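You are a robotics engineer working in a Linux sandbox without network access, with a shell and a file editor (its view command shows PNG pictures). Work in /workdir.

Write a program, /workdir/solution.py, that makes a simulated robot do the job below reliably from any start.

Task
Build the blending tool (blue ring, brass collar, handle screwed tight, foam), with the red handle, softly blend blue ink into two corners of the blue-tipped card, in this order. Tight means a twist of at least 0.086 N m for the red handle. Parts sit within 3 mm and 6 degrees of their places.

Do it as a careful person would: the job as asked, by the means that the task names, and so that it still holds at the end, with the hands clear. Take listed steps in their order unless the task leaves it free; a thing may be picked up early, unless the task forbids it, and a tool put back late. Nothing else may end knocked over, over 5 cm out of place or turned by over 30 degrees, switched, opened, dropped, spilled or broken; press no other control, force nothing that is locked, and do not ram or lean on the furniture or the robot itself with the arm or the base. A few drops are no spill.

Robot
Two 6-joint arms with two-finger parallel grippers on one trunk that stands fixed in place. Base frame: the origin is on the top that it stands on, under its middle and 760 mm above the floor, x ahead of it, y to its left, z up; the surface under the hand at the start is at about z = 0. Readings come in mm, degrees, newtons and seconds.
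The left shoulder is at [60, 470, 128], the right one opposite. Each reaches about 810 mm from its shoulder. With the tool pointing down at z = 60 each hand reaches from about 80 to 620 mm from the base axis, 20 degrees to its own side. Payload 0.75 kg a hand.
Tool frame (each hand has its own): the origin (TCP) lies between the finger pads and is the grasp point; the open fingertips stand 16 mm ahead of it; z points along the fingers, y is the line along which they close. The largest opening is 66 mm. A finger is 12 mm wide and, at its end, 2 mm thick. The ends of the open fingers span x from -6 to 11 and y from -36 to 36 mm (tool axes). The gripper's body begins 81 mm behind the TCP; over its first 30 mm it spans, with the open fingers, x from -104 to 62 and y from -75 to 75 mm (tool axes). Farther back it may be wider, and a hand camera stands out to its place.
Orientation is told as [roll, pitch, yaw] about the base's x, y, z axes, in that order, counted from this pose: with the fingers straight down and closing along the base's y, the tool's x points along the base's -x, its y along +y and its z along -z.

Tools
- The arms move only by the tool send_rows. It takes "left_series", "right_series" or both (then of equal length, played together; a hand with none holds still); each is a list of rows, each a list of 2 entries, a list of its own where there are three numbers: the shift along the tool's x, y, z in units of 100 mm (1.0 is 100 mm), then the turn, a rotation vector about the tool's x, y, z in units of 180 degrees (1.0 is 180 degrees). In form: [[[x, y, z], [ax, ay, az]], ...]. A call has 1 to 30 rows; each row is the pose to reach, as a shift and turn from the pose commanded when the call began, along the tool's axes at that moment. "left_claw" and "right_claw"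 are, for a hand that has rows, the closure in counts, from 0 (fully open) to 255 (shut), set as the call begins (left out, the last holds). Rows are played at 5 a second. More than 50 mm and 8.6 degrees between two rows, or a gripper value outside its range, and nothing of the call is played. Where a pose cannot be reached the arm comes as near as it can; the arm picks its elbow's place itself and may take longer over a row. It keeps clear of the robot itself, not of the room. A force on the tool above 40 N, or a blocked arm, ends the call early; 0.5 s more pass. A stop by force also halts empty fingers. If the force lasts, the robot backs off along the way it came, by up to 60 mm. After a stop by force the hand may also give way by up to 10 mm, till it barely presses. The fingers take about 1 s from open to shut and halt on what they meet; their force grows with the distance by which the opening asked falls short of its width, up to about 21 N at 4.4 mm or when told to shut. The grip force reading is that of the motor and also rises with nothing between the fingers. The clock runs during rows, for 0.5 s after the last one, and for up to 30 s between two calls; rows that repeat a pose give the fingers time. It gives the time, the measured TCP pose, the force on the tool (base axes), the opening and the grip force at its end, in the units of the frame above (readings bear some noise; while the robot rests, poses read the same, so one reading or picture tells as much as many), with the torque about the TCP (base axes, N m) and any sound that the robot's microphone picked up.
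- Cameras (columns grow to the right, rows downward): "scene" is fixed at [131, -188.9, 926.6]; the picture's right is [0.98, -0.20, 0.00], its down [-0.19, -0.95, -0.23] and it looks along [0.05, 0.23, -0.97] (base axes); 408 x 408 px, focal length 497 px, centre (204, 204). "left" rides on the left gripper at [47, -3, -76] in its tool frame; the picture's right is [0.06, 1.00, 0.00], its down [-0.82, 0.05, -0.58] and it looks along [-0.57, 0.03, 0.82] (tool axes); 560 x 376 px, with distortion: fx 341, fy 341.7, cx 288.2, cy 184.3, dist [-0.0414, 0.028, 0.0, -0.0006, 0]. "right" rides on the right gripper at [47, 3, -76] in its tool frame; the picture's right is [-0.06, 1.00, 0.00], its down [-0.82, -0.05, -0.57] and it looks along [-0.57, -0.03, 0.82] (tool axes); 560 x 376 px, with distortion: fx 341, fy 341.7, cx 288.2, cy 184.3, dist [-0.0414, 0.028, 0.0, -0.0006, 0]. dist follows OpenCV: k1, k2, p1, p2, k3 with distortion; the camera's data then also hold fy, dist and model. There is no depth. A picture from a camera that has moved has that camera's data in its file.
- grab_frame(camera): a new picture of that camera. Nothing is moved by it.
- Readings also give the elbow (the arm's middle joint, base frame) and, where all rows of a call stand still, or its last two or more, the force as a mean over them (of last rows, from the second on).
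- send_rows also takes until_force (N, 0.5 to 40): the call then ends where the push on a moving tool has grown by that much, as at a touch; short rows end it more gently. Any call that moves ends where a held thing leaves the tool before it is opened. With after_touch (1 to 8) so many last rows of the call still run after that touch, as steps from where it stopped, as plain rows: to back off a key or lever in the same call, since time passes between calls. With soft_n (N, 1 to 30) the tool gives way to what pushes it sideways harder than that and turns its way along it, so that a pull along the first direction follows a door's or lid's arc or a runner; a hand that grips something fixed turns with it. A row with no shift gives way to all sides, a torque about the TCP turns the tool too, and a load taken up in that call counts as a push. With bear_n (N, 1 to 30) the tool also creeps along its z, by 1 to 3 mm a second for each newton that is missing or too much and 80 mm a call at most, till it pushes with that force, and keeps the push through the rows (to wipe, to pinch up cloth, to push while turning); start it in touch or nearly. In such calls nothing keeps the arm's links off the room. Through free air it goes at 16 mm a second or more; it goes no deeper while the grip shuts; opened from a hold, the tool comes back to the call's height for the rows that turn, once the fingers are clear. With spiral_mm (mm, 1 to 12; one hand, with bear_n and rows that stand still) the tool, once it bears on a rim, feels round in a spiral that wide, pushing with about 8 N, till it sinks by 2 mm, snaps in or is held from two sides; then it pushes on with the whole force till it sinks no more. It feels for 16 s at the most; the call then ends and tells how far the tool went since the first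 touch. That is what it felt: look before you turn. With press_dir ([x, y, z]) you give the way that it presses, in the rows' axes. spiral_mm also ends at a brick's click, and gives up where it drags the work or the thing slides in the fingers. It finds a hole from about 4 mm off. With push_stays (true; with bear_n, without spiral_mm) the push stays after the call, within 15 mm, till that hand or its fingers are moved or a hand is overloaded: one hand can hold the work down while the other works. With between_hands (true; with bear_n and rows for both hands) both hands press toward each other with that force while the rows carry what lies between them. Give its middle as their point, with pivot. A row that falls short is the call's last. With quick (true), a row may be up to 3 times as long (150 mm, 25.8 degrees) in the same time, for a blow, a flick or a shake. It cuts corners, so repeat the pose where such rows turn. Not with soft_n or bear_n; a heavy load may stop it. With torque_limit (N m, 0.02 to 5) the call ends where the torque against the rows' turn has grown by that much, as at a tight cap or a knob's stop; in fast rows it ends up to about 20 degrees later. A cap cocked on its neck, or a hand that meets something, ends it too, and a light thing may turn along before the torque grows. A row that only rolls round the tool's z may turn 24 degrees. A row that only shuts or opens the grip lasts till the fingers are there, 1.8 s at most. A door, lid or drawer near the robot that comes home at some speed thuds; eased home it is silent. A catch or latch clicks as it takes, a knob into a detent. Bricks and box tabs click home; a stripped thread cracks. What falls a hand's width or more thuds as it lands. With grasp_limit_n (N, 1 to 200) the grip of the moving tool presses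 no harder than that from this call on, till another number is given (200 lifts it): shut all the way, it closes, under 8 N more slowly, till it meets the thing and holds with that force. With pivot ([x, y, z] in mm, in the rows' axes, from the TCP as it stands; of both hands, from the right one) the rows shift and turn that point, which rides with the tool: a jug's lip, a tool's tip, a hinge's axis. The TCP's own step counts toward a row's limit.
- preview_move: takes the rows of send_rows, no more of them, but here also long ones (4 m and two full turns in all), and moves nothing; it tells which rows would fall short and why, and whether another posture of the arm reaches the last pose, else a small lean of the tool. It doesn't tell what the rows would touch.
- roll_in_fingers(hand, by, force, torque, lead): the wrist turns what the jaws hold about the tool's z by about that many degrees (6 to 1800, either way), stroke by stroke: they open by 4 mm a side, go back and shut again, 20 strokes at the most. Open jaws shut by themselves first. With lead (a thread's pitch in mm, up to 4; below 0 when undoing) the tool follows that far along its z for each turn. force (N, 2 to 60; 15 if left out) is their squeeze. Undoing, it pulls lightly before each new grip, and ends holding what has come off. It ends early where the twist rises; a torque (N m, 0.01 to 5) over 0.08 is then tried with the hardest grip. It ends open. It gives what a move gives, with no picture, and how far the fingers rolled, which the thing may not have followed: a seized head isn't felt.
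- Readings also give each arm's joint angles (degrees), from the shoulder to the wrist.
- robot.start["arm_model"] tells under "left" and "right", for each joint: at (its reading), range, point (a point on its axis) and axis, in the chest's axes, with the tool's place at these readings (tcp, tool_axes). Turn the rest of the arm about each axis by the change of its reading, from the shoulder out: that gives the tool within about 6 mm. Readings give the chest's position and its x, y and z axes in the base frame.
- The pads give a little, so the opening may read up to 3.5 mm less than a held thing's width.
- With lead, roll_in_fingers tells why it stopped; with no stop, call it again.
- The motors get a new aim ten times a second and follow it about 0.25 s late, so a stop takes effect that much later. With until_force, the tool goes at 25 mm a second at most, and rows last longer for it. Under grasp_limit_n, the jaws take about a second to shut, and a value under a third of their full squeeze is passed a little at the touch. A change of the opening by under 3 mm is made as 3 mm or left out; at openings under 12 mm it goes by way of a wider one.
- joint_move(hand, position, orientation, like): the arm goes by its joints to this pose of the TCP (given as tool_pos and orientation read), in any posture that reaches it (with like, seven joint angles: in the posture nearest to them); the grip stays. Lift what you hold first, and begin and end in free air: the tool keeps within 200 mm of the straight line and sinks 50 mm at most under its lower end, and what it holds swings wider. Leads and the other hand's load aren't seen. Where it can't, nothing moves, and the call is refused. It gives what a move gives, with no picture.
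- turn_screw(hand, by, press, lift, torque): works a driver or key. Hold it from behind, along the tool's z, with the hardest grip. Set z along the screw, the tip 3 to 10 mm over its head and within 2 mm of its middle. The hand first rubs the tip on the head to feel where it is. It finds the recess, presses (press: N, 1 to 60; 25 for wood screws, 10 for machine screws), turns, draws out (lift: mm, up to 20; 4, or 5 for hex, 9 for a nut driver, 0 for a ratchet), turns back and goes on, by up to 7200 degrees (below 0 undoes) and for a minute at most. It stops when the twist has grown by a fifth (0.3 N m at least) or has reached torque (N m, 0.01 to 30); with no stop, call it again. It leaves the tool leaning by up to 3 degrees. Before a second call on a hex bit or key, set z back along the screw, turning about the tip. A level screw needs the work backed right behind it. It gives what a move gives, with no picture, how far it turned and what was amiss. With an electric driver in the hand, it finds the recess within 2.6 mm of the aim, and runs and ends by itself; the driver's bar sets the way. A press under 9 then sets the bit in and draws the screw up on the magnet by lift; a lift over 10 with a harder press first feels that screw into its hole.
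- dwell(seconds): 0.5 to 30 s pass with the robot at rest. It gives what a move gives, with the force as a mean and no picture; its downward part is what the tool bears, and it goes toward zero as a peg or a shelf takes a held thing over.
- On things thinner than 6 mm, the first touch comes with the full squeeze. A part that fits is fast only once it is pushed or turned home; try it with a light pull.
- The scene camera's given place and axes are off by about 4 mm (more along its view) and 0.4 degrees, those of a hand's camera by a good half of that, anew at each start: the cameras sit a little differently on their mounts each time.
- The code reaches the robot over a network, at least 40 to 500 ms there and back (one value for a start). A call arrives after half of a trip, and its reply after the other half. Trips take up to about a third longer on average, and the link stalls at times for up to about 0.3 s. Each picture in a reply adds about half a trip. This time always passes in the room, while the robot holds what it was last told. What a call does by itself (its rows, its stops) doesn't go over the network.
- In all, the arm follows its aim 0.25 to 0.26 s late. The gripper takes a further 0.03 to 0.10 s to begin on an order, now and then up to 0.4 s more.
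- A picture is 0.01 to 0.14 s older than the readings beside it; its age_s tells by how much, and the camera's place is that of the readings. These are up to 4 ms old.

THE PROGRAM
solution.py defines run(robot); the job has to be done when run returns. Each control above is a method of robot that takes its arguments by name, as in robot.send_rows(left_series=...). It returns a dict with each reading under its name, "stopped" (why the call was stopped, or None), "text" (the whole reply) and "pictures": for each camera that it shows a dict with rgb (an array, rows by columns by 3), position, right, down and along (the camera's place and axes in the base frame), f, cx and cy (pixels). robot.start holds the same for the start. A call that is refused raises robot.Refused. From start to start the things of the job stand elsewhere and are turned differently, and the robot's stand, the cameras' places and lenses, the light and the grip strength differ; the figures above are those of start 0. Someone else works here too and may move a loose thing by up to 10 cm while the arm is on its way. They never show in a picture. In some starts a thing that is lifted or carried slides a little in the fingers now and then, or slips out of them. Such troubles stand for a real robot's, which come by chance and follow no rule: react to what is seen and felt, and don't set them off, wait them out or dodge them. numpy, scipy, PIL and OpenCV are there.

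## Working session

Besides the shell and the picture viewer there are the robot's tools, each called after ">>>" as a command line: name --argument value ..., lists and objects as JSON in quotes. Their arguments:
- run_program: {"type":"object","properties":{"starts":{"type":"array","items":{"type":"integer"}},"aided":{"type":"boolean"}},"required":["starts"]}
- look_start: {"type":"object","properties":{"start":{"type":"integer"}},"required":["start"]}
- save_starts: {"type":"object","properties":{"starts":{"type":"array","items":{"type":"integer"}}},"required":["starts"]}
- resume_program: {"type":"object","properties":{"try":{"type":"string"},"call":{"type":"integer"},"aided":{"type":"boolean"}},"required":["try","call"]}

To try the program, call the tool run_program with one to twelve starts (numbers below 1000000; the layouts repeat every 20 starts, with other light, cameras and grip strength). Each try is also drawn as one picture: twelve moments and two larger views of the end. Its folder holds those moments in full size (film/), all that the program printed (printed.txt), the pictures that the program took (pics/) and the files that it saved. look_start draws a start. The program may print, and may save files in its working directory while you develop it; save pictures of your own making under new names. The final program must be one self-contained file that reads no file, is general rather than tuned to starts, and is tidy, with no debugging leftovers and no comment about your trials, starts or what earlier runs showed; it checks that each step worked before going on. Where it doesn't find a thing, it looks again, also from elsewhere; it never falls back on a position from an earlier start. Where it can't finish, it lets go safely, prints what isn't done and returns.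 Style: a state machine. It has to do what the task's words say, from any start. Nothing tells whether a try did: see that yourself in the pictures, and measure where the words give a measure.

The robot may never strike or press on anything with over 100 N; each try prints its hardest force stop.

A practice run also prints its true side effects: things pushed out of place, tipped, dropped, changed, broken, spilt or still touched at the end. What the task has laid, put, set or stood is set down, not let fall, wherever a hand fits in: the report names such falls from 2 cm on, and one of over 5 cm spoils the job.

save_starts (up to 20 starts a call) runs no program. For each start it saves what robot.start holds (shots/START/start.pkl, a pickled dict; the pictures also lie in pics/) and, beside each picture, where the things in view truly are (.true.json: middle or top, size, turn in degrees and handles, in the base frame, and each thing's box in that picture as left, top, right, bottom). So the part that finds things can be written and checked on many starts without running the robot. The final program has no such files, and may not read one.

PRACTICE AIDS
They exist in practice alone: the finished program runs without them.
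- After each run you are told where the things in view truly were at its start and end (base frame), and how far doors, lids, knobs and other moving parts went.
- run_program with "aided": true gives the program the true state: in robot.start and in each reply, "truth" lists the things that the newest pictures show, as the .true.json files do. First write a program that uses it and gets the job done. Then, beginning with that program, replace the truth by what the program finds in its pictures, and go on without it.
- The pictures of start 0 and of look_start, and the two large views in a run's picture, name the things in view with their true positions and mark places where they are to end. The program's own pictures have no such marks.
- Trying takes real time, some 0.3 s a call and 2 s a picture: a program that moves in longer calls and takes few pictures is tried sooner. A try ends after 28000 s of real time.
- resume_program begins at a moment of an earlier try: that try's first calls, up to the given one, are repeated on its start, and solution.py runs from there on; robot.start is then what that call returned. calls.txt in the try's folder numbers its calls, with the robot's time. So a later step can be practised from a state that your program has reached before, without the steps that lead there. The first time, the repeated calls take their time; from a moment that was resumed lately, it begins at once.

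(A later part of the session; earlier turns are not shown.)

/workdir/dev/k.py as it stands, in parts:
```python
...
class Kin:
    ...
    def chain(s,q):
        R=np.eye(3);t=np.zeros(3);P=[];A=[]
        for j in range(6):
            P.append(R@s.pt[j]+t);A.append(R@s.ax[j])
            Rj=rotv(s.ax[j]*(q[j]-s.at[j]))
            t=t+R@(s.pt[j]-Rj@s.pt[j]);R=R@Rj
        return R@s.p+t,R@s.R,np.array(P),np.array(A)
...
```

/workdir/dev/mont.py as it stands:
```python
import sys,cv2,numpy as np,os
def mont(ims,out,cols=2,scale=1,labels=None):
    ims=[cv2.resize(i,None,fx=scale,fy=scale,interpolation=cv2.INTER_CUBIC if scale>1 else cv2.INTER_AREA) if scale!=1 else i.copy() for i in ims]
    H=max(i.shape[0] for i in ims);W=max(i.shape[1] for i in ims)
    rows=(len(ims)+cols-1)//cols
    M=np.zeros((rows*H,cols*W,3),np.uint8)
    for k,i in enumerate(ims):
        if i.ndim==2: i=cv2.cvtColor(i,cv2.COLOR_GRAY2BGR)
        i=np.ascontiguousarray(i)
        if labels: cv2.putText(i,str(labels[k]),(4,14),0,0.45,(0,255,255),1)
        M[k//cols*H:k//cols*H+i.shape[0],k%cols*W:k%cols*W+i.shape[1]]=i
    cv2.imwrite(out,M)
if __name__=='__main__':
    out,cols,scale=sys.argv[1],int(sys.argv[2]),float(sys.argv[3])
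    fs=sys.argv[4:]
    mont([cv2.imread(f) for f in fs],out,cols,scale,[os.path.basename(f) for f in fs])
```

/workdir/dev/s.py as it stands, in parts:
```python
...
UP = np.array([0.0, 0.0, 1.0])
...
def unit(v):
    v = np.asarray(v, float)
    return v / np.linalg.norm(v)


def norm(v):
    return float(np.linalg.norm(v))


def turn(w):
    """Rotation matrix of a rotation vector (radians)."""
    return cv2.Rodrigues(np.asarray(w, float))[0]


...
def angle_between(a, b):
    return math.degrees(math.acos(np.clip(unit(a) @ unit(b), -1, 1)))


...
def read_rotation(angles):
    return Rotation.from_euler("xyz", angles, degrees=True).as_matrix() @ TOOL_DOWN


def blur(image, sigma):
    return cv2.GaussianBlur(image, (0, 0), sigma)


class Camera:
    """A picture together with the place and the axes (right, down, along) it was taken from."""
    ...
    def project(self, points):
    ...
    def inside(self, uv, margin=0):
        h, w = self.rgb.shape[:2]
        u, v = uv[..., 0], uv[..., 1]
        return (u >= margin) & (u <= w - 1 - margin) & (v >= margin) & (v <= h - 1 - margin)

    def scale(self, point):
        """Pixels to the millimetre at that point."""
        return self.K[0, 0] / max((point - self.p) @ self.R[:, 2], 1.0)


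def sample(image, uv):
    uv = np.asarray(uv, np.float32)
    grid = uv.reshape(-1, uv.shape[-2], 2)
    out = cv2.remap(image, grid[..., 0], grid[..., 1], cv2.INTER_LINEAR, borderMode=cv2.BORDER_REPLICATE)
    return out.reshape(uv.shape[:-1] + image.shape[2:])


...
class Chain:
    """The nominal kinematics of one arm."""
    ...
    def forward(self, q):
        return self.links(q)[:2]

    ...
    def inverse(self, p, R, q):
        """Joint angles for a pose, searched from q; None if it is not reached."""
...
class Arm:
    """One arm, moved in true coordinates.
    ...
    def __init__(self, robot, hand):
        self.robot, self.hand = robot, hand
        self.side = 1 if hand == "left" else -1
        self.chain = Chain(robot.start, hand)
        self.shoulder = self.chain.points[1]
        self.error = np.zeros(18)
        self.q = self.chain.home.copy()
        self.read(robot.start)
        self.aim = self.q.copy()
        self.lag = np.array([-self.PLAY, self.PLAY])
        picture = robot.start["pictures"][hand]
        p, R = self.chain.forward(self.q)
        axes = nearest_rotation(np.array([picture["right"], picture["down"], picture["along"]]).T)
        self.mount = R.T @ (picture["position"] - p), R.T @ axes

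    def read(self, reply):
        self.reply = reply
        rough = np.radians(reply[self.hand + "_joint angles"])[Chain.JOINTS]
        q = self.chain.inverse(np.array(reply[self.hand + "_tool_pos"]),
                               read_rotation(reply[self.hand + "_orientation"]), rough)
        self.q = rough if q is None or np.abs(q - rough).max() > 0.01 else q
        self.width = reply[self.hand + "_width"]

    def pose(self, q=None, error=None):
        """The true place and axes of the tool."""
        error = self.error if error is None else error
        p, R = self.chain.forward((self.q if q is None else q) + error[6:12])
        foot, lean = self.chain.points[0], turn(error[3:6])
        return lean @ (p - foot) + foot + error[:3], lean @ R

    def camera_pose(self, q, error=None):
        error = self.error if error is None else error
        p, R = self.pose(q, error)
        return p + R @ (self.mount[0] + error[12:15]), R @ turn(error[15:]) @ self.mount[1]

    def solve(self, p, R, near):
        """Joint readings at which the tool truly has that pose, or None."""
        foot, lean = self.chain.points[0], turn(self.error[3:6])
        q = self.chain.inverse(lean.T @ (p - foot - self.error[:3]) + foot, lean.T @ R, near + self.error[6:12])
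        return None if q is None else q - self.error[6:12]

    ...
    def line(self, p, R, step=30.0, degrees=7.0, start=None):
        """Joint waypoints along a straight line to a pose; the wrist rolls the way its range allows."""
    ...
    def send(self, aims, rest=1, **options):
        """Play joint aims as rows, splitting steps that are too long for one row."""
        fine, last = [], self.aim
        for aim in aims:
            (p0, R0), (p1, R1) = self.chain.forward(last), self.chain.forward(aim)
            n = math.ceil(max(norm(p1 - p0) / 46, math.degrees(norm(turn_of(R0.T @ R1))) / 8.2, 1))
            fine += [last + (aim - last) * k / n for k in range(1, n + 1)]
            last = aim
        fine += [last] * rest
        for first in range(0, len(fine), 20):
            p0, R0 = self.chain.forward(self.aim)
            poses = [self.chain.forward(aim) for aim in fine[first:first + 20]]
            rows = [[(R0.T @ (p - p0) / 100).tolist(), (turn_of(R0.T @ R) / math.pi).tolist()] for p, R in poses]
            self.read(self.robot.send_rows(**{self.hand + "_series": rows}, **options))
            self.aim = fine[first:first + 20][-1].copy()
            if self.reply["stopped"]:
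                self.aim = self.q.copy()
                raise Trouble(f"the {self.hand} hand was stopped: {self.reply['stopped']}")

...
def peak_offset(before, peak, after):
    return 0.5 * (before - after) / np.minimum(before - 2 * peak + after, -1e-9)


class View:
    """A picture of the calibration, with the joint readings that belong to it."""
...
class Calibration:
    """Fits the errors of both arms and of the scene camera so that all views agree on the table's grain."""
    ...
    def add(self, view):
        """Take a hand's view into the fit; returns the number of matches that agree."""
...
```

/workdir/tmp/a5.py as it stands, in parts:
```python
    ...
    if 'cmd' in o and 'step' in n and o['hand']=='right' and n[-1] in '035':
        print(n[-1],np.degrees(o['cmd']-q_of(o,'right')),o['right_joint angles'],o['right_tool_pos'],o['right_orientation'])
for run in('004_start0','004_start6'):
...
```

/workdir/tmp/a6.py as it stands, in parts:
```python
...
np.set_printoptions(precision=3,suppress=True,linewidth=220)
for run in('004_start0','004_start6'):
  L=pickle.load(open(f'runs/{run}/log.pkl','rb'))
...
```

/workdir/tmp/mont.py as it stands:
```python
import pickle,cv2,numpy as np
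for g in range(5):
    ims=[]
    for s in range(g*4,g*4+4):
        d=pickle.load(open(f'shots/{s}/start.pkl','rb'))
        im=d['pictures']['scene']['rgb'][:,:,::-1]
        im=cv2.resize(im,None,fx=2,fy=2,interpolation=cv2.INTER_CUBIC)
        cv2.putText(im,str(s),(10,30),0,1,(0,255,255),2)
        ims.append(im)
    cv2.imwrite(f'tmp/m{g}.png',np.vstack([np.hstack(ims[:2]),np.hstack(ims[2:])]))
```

View /workdir/tmp/a.png

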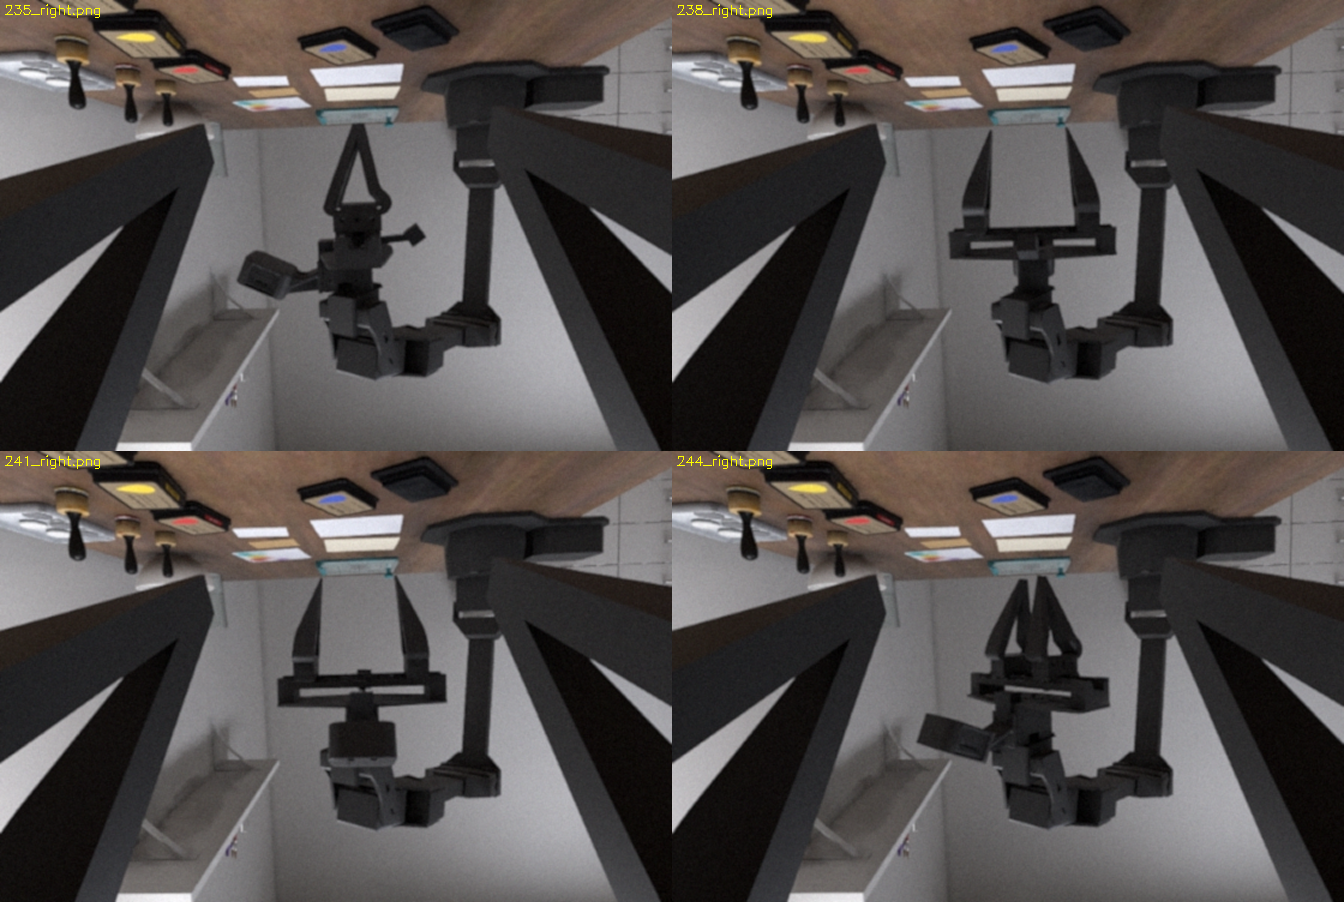

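```bash
cd /workdir; cat > tmp/a8.py <<'E'
import sys; sys.path.insert(0,'dev')
from s import *; import pickle,time
from mont import mont
np.set_printoptions(precision=2,suppress=True,linewidth=200,floatmode='fixed',sign=' ')
L=pickle.load(open(f'runs/005_start4/log.pkl','rb'))
class Rb: start=L[0][2]
R=Arm(Rb,'right'); aim=R.q.copy(); out=[]; ims=[]
for i,(n,kw,o) in enumerate(L):
    if n=='note':
        (p,Q),(cp,cR)=kw[1],kw[2]; c=Camera(L[i+1][2]['pictures']['right'],cp,cR)
        if len(ims)<2:
            U,V=np.meshgrid(np.arange(-130,130,.4),np.arange(-200,30,.4))
            P=p+U[...,None]*Q[:,len(ims)]+V[...,None]*Q[:,2]
            im=np.ascontiguousarray(np.clip(sample(c.rgb,c.project(P))[:,:,::-1]*1.6,0,255).astype(np.uint8))
            for u in range(-120,130,20): cv2.line(im,(int((u+130)/.4),0),(int((u+130)/.4),575),(0,255,255) if u==0 else (0,120,0),1); cv2.putText(im,str(u),(int((u+130)/.4),570),0,.35,(0,0,255))
            for v in range(-200,30,20): cv2.line(im,(0,int((v+200)/.4)),(650,int((v+200)/.4)),(0,255,255) if v==0 else (0,120,0),1); cv2.putText(im,str(v),(0,int((v+200)/.4)),0,.35,(0,0,255))
            ims.append(im)
    if n=='send_rows' and 'right_series' in kw:
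        p,Q=R.chain.forward(aim); r=kw['right_series'][-1]
        new=R.chain.inverse(p+Q@np.array(r[0])*100,Q@turn(np.array(r[1])*np.pi),R.chain.inverse(np.array(o['right_tool_pos']),read_rotation(o['right_orientation']),np.radians(o['right_joint angles'])[Chain.JOINTS]))
        q0=R.q; R.read(o); out.append((i,len(kw['right_series']),np.degrees(new-aim)[:5],np.degrees(R.q-q0)[:5],np.degrees(new-R.q)[:5])); aim=new
    if n=='dwell':
        q0=R.q; R.read(o); out.append((i,'D',np.zeros(5),np.degrees(R.q-q0)[:5],np.degrees(aim-R.q)[:5]))
k=[j for j,o in enumerate(out) if o[1]=='D']
for o in out[k[0]+5:k[2]+5]: print(*o)
mont(ims,'tmp/a.png',2)
E
python3 tmp/a8.py
```

```text
51 16 [ 27.90   9.23 -25.81  -0.04  16.30] [ 27.90   9.44 -24.86  -0.13  15.90] [-0.10  0.11 -0.43  0.66  0.08]
52 4 [-0.04  1.37  4.57 -0.11 -5.70] [ 0.04  1.41  3.79 -0.11 -5.30] [-0.18  0.07  0.35  0.66 -0.32]
53 2 [-0.22 -1.57 -0.76  0.19 -0.04] [-0.01 -0.03 -0.10 -0.05  0.04] [-0.39 -1.48 -0.31  0.90 -0.40]
54 2 [-0.21 -0.16  0.00  0.24 -0.08] [-0.28  0.00 -0.06  0.26 -0.32] [-0.33 -1.64 -0.25  0.89 -0.16]
55 2 [ 0.39 -0.16  0.64 -0.00  0.49] [ 0.01 -0.02  0.09  0.27  0.37] [ 0.05 -1.77  0.30  0.63 -0.04]
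56 2 [ 0.05 -0.13 -0.64 -0.66 -0.34] [ 0.02 -0.11  0.08 -0.56 -0.09] [ 0.08 -1.79 -0.41  0.52 -0.29]
57 2 [ 0.03 -0.02 -0.11  0.28 -0.04] [ 0.06 -0.04 -0.13  0.01  0.02] [ 0.06 -1.77 -0.39  0.79 -0.35]
58 2 [-0.04  1.80  0.75  0.27 -0.06] [-0.01  0.09  0.09  0.38 -0.17] [ 0.02 -0.06  0.27  0.67 -0.25]
59 2 [-0.02 -1.33 -0.64 -0.55  0.45] [ 0.03 -0.07 -0.15 -0.57  0.30] [-0.03 -1.32 -0.22  0.70 -0.10]
60 2 [-0.05 -0.00  0.64  0.46 -0.34] [-0.00 -0.08  0.22  0.22 -0.38] [-0.07 -1.24  0.20  0.94 -0.07]
61 2 [-0.05  1.33 -0.64  0.24  0.34] [-0.02  0.05 -0.11  0.45  0.39] [-0.10  0.05 -0.33  0.73 -0.12]
62 2 [-0.03  0.04 -0.03 -0.70 -0.34] [-0.06  0.03 -0.13 -0.45 -0.23] [-0.07  0.05 -0.22  0.48 -0.23]
63 D [ 0.00  0.00  0.00  0.00  0.00] [ 0.01  0.01 -0.06 -0.05 -0.04] [-0.08  0.03 -0.16  0.53 -0.19]
64 3 [ 0.01  0.36  1.21  0.23 -0.73] [-0.00  0.46  0.26  0.06 -0.26] [-0.07 -0.07  0.78  0.70 -0.66]
65 3 [ 0.02 -0.00  0.59 -0.00 -0.83] [ 0.02  0.03  0.76 -0.06 -0.89] [-0.07 -0.11  0.61  0.76 -0.60]
66 3 [-0.00  0.39  0.46 -0.00 -0.75] [-0.03  0.34  0.43  0.01 -0.76] [-0.04 -0.05  0.64  0.74 -0.59]
67 6 [ 0.02  1.17  1.86 -0.00 -3.08] [ 0.01  1.23  1.87 -0.05 -3.05] [-0.02 -0.11  0.63  0.79 -0.63]
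68 8 [-16.10   1.56 -15.40   0.08  13.41] [-15.83   1.30 -14.49   0.11  12.86] [-0.29  0.15 -0.28  0.77 -0.08]
69 5 [-0.14  1.33  4.87 -0.00 -5.83] [-0.19  1.17  4.38  0.02 -5.93] [-0.24  0.32  0.21  0.75  0.01]
70 2 [-0.15  0.27 -0.89  0.28  0.61] [-0.20  0.41 -0.20  0.57  0.24] [-0.19  0.18 -0.49  0.46  0.39]
71 2 [ 0.18 -1.65 -0.22 -0.51  0.37] [ 0.03  0.03 -0.42 -0.50  0.58] [-0.04 -1.50 -0.28  0.45  0.18]
72 2 [ 0.02 -0.17  0.86  0.21 -0.70] [ 0.09 -0.03  0.11 -0.04 -0.22] [-0.11 -1.64  0.47  0.70 -0.31]
73 2 [-0.10 -0.14  0.10  0.25 -0.00] [-0.01 -0.04  0.45  0.50 -0.34] [-0.20 -1.73  0.12  0.45  0.04]
74 2 [-0.06 -0.10 -0.74 -0.46  0.36] [-0.04 -0.08 -0.06 -0.39  0.14] [-0.22 -1.75 -0.56  0.38  0.25]
75 2 [-0.02 -0.02 -0.29  0.20  0.21] [ 0.01  0.01 -0.54 -0.01  0.54] [-0.25 -1.77 -0.30  0.59 -0.07]
76 D [ 0.00  0.00  0.00  0.00  0.00] [-0.05 -0.04 -0.14  0.05  0.09] [-0.20 -1.74 -0.17  0.54 -0.16]
77 3 [ 0.02  2.11  1.49  0.02 -1.29] [-0.09  0.02  1.06 -0.01 -1.21] [-0.09  0.36  0.26  0.58 -0.24]
78 3 [ 0.15  0.21  0.38 -0.00 -0.62] [ 0.03  0.24  0.42 -0.05 -0.58] [ 0.03  0.33  0.22  0.63 -0.28]
79 3 [-0.00  0.29  0.39 -0.00 -0.66] [-0.05  0.49  0.17  0.07 -0.74] [ 0.08  0.13  0.44  0.56 -0.20]
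80 6 [-0.00  1.06  1.93 -0.00 -2.94] [ 0.04  1.27  1.75 -0.01 -2.93] [ 0.04 -0.09  0.62  0.56 -0.20]
```

View /workdir/tmp/a.png

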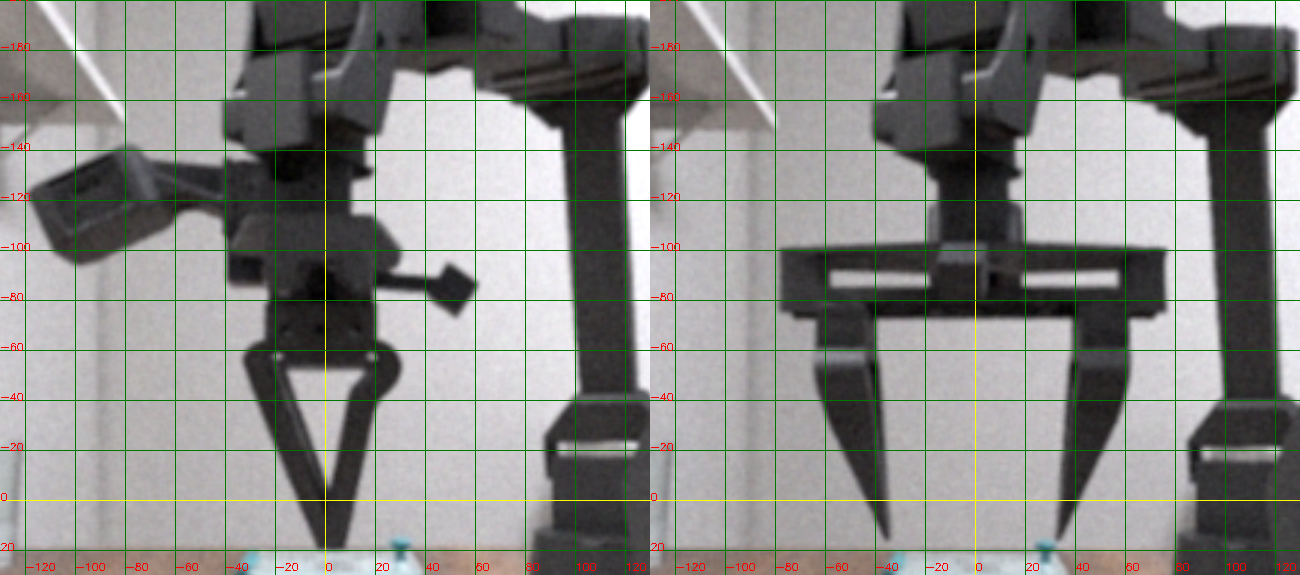

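```bash
cd /workdir
cat > src/40_fit.py <<'E'

# ---------------------------------------------------------------- fitting turned parts to pictures

class Shape:
    """A turned part: its outline as (height, radius) points, from foot to top, about its middle.

    `rims` are circles that show as edges: (height, radius, way the adjoining flat faces, whether
    the rim also bounds an outer wall).
    """

    def __init__(self, outline, rims):
        self.outline, self.rims = np.array(outline, float), rims
        self.radius = self.outline[:, 1].max()
        self.half = np.abs(self.outline[:, 0]).max()

    def contour(self, centre, axis, eye, silhouette):
        """Points of the edges seen from the eye, the way each runs, and the way out of the part."""
        view = eye - centre
        across = view - (view @ axis) * axis
        reach = max(norm(across), 1e-6)
        e1 = across / reach if reach > 1e-6 else unit(np.cross(axis, [0.6, 0.8, 0]))
        e2 = np.cross(axis, e1)
        points, runs, outs = [], [], []
        for height, radius, face, wall in self.rims:
            phi = (np.arange(36) + 0.5) * math.pi / 18 if radius > 5 else (np.arange(12) + 0.5) * math.pi / 6
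            radial = np.outer(np.cos(phi), e1) + np.outer(np.sin(phi), e2)
            face_seen = face * (view @ axis - height) > 0
            wall_seen = reach * np.cos(phi) > radius
            if silhouette:
                seen = (wall_seen != face_seen) & wall
            else:
                seen = (wall_seen & wall) | face_seen
            points.append((centre + height * axis + radius * radial)[seen])
            runs.append(np.cross(axis, radial)[seen])
            outs.append((radial + wall * face * axis)[seen])
        for (h0, r0), (h1, r1) in zip(self.outline[:-1], self.outline[1:]):
            length = math.hypot(h1 - h0, r1 - r0)
            n_radial, n_axial = (h1 - h0) / length, (r0 - r1) / length
            count = max(1, round(length / 2.5))
            for t in (np.arange(count) + 0.5) / count:
                h, r = h0 + t * (h1 - h0), r0 + t * (r1 - r0)
                cos = (r * n_radial - n_axial * (view @ axis - h)) / (n_radial * reach)
                if abs(cos) < 0.98:
                    radial = cos * e1 + np.outer([1, -1], math.sqrt(1 - cos * cos) * e2)
                    normal = n_radial * radial + n_axial * axis
                    spot = centre + h * axis + r * radial
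                    points.append(spot)
                    runs.append(np.cross(normal, (eye - spot) / norm(view)))
                    outs.append(normal)
        return np.concatenate(points), np.concatenate(runs), np.concatenate(outs)


def washer(radius, height, hole=0.0):
    rims = [(s * height / 2, radius, s, True) for s in (-1, 1)]
    rims += [(s * height / 2, hole, s, False) for s in (-1, 1) if hole]
    return Shape([(-height / 2, radius), (height / 2, radius)], rims)


class Shot(Camera):
    """A hand camera's picture; knows which of its pixels the fingers hide."""

    def __init__(self, picture, arm, q, width):
        super().__init__(picture, *arm.camera_pose(q))
        self.tool = arm.pose(q)
        self.image = blur(self.rgb.astype(np.float32), 0.7)
        self.free = np.ones(self.rgb.shape[:2], np.uint8)
        p, R = self.tool
        for side in (-1, 1):
            corners = [(x, side * (width / 2 + y), z) for z, xs, ys in
                       ((17.5, (-4.5, 9.5), (-0.5, 3.5)), (-8, (-14, 15), (0, 16)), (-35, (-25, 20), (0, 28)))
                       for x in xs for y in ys]
            outline = cv2.convexHull(self.project(p + np.array(corners) @ R.T).astype(np.int32))
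            cv2.fillConvexPoly(self.free, outline, 0)
        self.free = cv2.erode(self.free, np.ones((5, 5))).astype(np.float32)
        self.maps = {}


class Fit:
    """Where a part lies: its middle, its axis, and the share of its edges that the pictures confirm."""

    def __init__(self, centre, axis=UP, support=0.0):
        self.centre, self.axis, self.support = np.array(centre, float), unit(axis), support

    @property
    def tilt(self):
        return angle_between(self.axis, UP * (1 if self.axis[2] >= 0 else -1))


def edge_offsets(shot, shape, fit, window, likeness=None):
    """For each contour point in view: its image normal and how many pixels off the picture's edge lies."""
    points, runs, outs = shape.contour(fit.centre, fit.axis, shot.p, likeness is not None)
    uv = shot.project(points)
    along = shot.project(points + 0.1 * runs) - uv
    normal = np.stack([along[:, 1], -along[:, 0]], -1) / (np.linalg.norm(along, axis=1, keepdims=True) + 1e-9)
    normal *= np.where(((shot.project(points + 0.1 * outs) - uv) * normal).sum(1) < 0, -1, 1)[:, None]
    steps = np.arange(-window - 1.5, window + 1.6, 0.5)
    lines = uv[:, None] + steps[:, None] * normal[:, None]
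    seen = shot.inside(uv, 3) & (sample(shot.free, uv[None])[0] > 0.5)
    if not seen.any():
        return points[:0], normal[:0], np.zeros(0), np.zeros(0), len(points)
    lines = lines[seen]
    if likeness is None:
        profile = sample(shot.image, lines)
        slope = np.linalg.norm(profile[:, 2:] - profile[:, :-2], axis=-1) / (6 + 0.03 * profile[:, 1:-1].sum(-1) / 3)
    else:
        profile = sample(likeness, lines)
        slope = np.maximum(profile[:, :-2] - profile[:, 2:], 0) / 0.1
    slope *= sample(shot.free, lines)[:, 1:-1]
    steps = steps[1:-1]
    peaks = (slope[:, 1:-1] >= slope[:, :-2]) & (slope[:, 1:-1] > slope[:, 2:])
    best = 1 + np.argmax(peaks * np.sqrt(slope[:, 1:-1]) * np.exp(-0.7 * (steps[1:-1] / window) ** 2), axis=1)
    k = np.arange(len(best))
    offset = steps[best] + 0.5 * np.clip(peak_offset(slope[k, best - 1], slope[k, best], slope[k, best + 1]), -1, 1)
    return points[seen], normal[seen], offset, np.clip(slope[k, best] - 0.3, 0, 1) * peaks[k, best - 1], len(points)


def refine(shots, shape, fit, windows, likeness=None, spread=(10, 10, 10, 30)):
    """Move a fit onto the edges in the shots; `spread` is how far (mm, degrees) it may stray from the start."""
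    start, fit = fit, Fit(fit.centre, fit.axis)
    prior = 1 / np.r_[spread[:3], [math.radians(spread[3])] * 3] ** 2
    for window in windows:
        H = np.diag(prior)
        g = prior * np.r_[start.centre - fit.centre, np.cross(fit.axis, start.axis)]
        agree, seen, total = 0.0, 0, 0
        for shot in shots:
            pixels = max(2.0, window * shot.scale(fit.centre))
            points, normal, offset, strength, count = edge_offsets(
                shot, shape, fit, pixels, likeness and likeness(shot))
            total += count
            if not len(points):
                continue
            uv = shot.project(points)
            shift = np.stack([((shot.project(points + 0.1 * e) - uv) * normal).sum(1) * 10 for e in np.eye(3)], -1)
            J = np.c_[shift, np.cross(points - fit.centre, shift)]
            weight = strength / (1 + (offset / (0.35 * pixels)) ** 2) / max(1.0, 0.3 * pixels) ** 2
            H, g = H + J.T @ (J * weight[:, None]), g + J.T @ (weight * offset)
            agree += (strength * np.exp(-0.5 * (offset / (0.5 + 0.25 * shot.scale(fit.centre))) ** 2)).sum()
            seen += len(points)
        step = np.linalg.solve(H, g)
        fit = Fit(fit.centre + step[:3], turn(step[3:]) @ fit.axis, agree / max(seen, 0.6 * total))
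    return fit

E
cat > dev/viz.py <<'E'
from mont import mont
def overlay(shot,items,size=45,z=4,sil=False):
    c=shot.project(items[0][1].centre); r=size*shot.scale(items[0][1].centre)/2; S=z*60
    k=S/(2*r); M=np.array([[k,0,S/2-k*c[0]],[0,k,S/2-k*c[1]]])
    im=cv2.warpAffine(np.ascontiguousarray(shot.rgb[:,:,::-1]),M,(S,S),flags=cv2.INTER_CUBIC)
    for shape,fit in items:
        for u in shot.project(shape.contour(fit.centre,fit.axis,shot.p,sil)[0]):
            v=M@np.r_[u,1]; cv2.circle(im,(int(round(v[0])),int(round(v[1]))),1,(0,255,0),-1)
    return im
def replay(run,ncal=8):
    import pickle
    L=pickle.load(open(f'runs/{run}/log.pkl','rb'))
    class Rb: start=L[0][2]
    arms=[Arm(Rb,'left'),Arm(Rb,'right')]; A=dict(left=arms[0],right=arms[1]); V={'left':[],'right':[]}; T={}; cal=None
    for n,kw,o in L:
        for t in o.get('truth',[]): T.setdefault(t['name'],t)
        if 'left_tool_pos' in o:
            for a in arms:a.read(o)
        if n=='start': continue
        for c,p in o.get('pictures',{}).items():
            if c=='scene': cal=cal or Calibration(arms,p)
            else: v=View(p,A[c],A[c].q.copy()); v.width=A[c].width; V[c].append(v)
    return L,A,V,T,cal
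E
cat src/10* src/20* src/30* src/40* dev/viz.py > dev/s.py
cat > tmp/a9.py <<'E'
import sys; sys.path.insert(0,'dev')
from s import *; import pickle,time
np.set_printoptions(precision=2,suppress=True,linewidth=200)
L,A,V,T,cal=replay('004_start0')
for k in [0,1,2,3,16,17,18,20,5,7,9,22,24]: cal.add(V['right'][k])
err=A['right'].error.copy()
S=[Shot(v.picture,A['right'],v.q,v.width) for v in V['right'][:26]]
L,A,V,T2,_=replay('003_start0'); A['right'].error=err
S2=[Shot(v.picture,A['right'],v.q,v.width) for v in V['right']]
for s in S+S2: s.picture=None
pickle.dump((S,S2,T),open('tmp/shots0.pkl','wb'))
E
python3 tmp/a9.py; cat > tmp/a10.py <<'E'
import sys; sys.path.insert(0,'dev')
from s import *; import pickle,time
np.set_printoptions(precision=2,suppress=True,linewidth=200)
S,S2,T=pickle.load(open('tmp/shots0.pkl','rb'))
ims=[]
def head(r=15.5,h=18,ch=1): return Shape([(0,r),(h-ch,r)],[(0,r,-1,True),(h-ch,r,1,True)])
W=(4,4,3,2,1,.7,.5,.5)
def vis(c): return [s for s in S2+S if s.inside(s.project(c),25) and s.free[tuple(s.project(c)[::-1].astype(int))]>0 and norm(s.p-c)<260]
for name,mk,p0 in[('blue ring',washer,[12.2,8,2.8]),('brass collar',washer,[9.3,8,2.8]),('fresh foam disc',washer,[16,6]),('wooden head',head,[15.5,18])]:
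    c=np.array(T[name]['centre'])+[2,2,0]
    if name=='wooden head': c[2]=0
    sh=vis(c); f=refine(sh,mk(*p0),Fit(c),W); print(name,len(sh),f.centre,T[name]['centre'],f.axis,round(f.support,2))
    p=list(p0)
    for it in range(2):
      for j in range(len(p)):
        ds=np.arange(-1,1.01,.125)*(1 if j!=1 else 2); sc=[refine(sh,mk(*(p[:j]+[p[j]+d]+p[j+1:])),f,(.7,.5,.5)).support for d in ds]
        p[j]+=ds[np.argmax(sc)]; f=refine(sh,mk(*p),f,(.7,.5,.5))
    print('   ',p,f.centre,f.axis,f.support)
    print('   single',np.array([refine([s],mk(*p),f,(1,.7,.5,.5),spread=(5,5,.01,.01)).centre-f.centre for s in sh])[:,:2].std(0))
    sh.sort(key=lambda s:norm(s.p-c)); ims+=[overlay(s,[(mk(*p),f)],40 if 'head' not in name else 70,5) for s in sh[:3]]
mont(ims,'tmp/a.png',6)
E
python3 tmp/a10.py
```

```text
blue ring 9 [259.71 -55.01   4.45] [258.0, -61.0, 4.0] [-0.04 -0.01  1.  ] 0.81
    [np.float64(12.575), np.float64(7.5), np.float64(2.675)] [259.82 -55.05   4.38] [-0.  0.  1.] 0.8939778103872745
   single [0.18 0.19]Traceback (most recent call last):
  File "/workdir/tmp/a10.py", line 12, in <module>
    sh=vis(c); f=refine(sh,mk(*p0),Fit(c),W); print(name,len(sh),f.centre,T[name]['centre'],f.axis,round(f.support,2))
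                 ~~~~~~^^^^^^^^^^^^^^^^^^^^^
  File "/workdir/dev/s.py", line 692, in refine
    fit = Fit(fit.centre + step[:3], turn(step[3:]) @ fit.axis, agree / max(seen, 0.6 * total))
                                                                ~~~~~~^~~~~~~~~~~~~~~~~~~~~~~~
ZeroDivisionError: float division by zero
```

View /workdir/tmp/a.png

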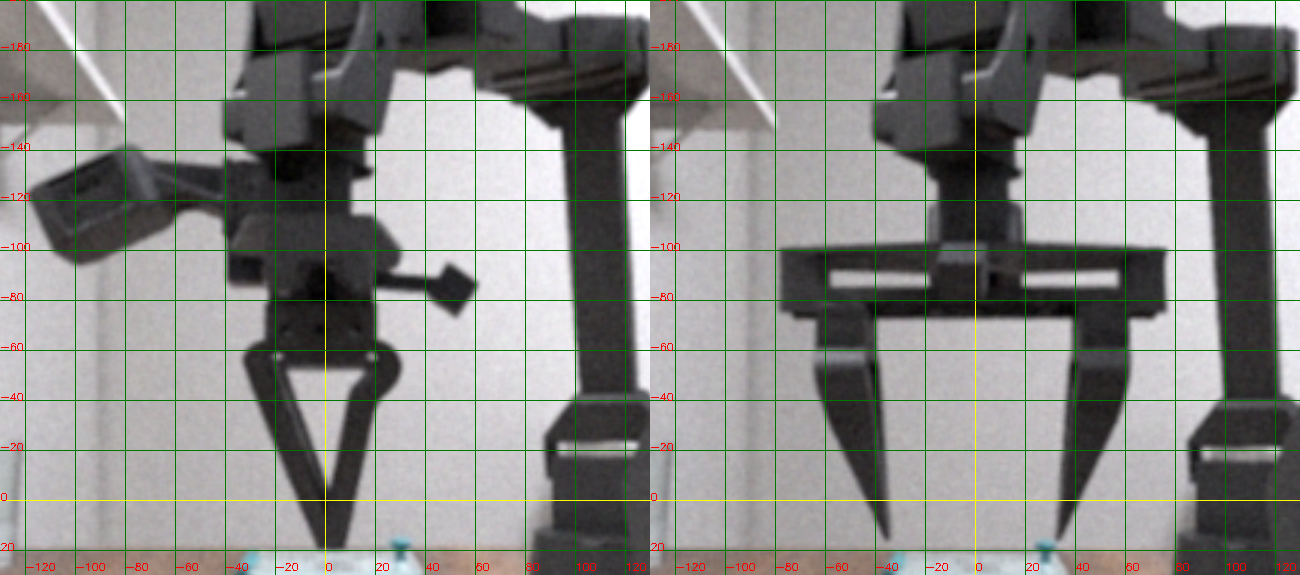

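```bash
cd /workdir && ls . dev src tmp runs && cat src/10_geom.py
```

```text
.:
dev
pics
runs
shots
solution.py
src
start0
tmp

dev:
base.py
cam.py
e1.py
e2.py
e3.py
k.py
kin.py
mont.py
rec.py
reg.py
s.py
viz.py

runs:
002_start18
003_start0
004_start0
004_start6
005_start4

src:
10_geom.py
20_arm.py
30_calib.py
40_fit.py

tmp:
a.png
a1.py
a10.py
a2.py
a3.py
a4.py
a5.py
a6.py
a7.py
a8.py
a9.py
m0.png
m1.png
m2.png
m3.png
m4.png
mont.py
reg_004_start0.pkl
reg_004_start6.pkl
shots0.pkl
import math

import cv2
import numpy as np
from scipy.spatial.transform import Rotation

UP = np.array([0.0, 0.0, 1.0])
TOOL_DOWN = np.diag([-1.0, 1.0, -1.0])


class Trouble(Exception):
    """A step did not work; the state machine decides what comes next."""


# ---------------------------------------------------------------- geometry

def unit(v):
    v = np.asarray(v, float)
    return v / np.linalg.norm(v)


def norm(v):
    return float(np.linalg.norm(v))


def turn(w):
    """Rotation matrix of a rotation vector (radians)."""
    return cv2.Rodrigues(np.asarray(w, float))[0]


def turn_of(R):
    """Rotation vector (radians) of a rotation matrix."""
    return Rotation.from_matrix(R).as_rotvec()


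def nearest_rotation(M):
    u, _, v = np.linalg.svd(np.asarray(M, float))
    return u @ v


def heading(deg):
    return np.array([math.cos(math.radians(deg)), math.sin(math.radians(deg)), 0.0])


def bearing(v):
    return math.degrees(math.atan2(v[1], v[0]))


def angle_between(a, b):
    return math.degrees(math.acos(np.clip(unit(a) @ unit(b), -1, 1)))


def at_height(p, z):
    return np.array([p[0], p[1], z], float)


def tool_pose(yaw, lean=0.0):
    """Fingers down, camera looking toward `yaw`; a positive lean lowers the camera's side."""
    return turn(UP * math.radians(yaw)) @ turn([0, -math.radians(lean), 0]) @ TOOL_DOWN


def read_rotation(angles):
    return Rotation.from_euler("xyz", angles, degrees=True).as_matrix() @ TOOL_DOWN


def blur(image, sigma):
    return cv2.GaussianBlur(image, (0, 0), sigma)


class Camera:
    """A picture together with the place and the axes (right, down, along) it was taken from."""

    def __init__(self, picture, p, R):
        self.picture, self.rgb, self.p, self.R = picture, picture["rgb"], p, R
        f = picture["f"]
        self.K = np.array([[f, 0, picture["cx"]], [0, picture.get("fy", f), picture["cy"]], [0, 0, 1.0]])
        self.dist = np.array(picture.get("dist", np.zeros(5)), float)

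    def project(self, points):
        X = (np.asarray(points, float) - self.p) @ self.R
        depth = np.maximum(X[..., 2], 1e-3)
        x, y = np.clip(X[..., 0] / depth, -2, 2), np.clip(X[..., 1] / depth, -2, 2)
        r = x * x + y * y
        k1, k2, p1, p2, k3 = self.dist
        gain = 1 + r * (k1 + r * (k2 + r * k3))
        u = x * gain + 2 * p1 * x * y + p2 * (r + 2 * x * x)
        v = y * gain + p1 * (r + 2 * y * y) + 2 * p2 * x * y
        return np.stack([self.K[0, 0] * u + self.K[0, 2], self.K[1, 1] * v + self.K[1, 2]], -1)

    def ray(self, uv):
        uv = np.asarray(uv, float)
        flat = cv2.undistortPoints(uv.reshape(-1, 1, 2), self.K, self.dist).reshape(-1, 2)
        return (np.c_[flat, np.ones(len(flat))] @ self.R.T).reshape(uv.shape[:-1] + (3,))

    def hit(self, uv, z):
        """Where the rays through these pixels meet the level z."""
        d = self.ray(uv)
        return self.p + d * ((z - self.p[2]) / np.minimum(d[..., 2], -1e-3))[..., None]

    def inside(self, uv, margin=0):
        h, w = self.rgb.shape[:2]
        u, v = uv[..., 0], uv[..., 1]
        return (u >= margin) & (u <= w - 1 - margin) & (v >= margin) & (v <= h - 1 - margin)

    def scale(self, point):
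        """Pixels to the millimetre at that point."""
        return self.K[0, 0] / max((point - self.p) @ self.R[:, 2], 1.0)


def sample(image, uv):
    uv = np.asarray(uv, np.float32)
    grid = uv.reshape(-1, uv.shape[-2], 2)
    out = cv2.remap(image, grid[..., 0], grid[..., 1], cv2.INTER_LINEAR, borderMode=cv2.BORDER_REPLICATE)
    return out.reshape(uv.shape[:-1] + image.shape[2:])
```

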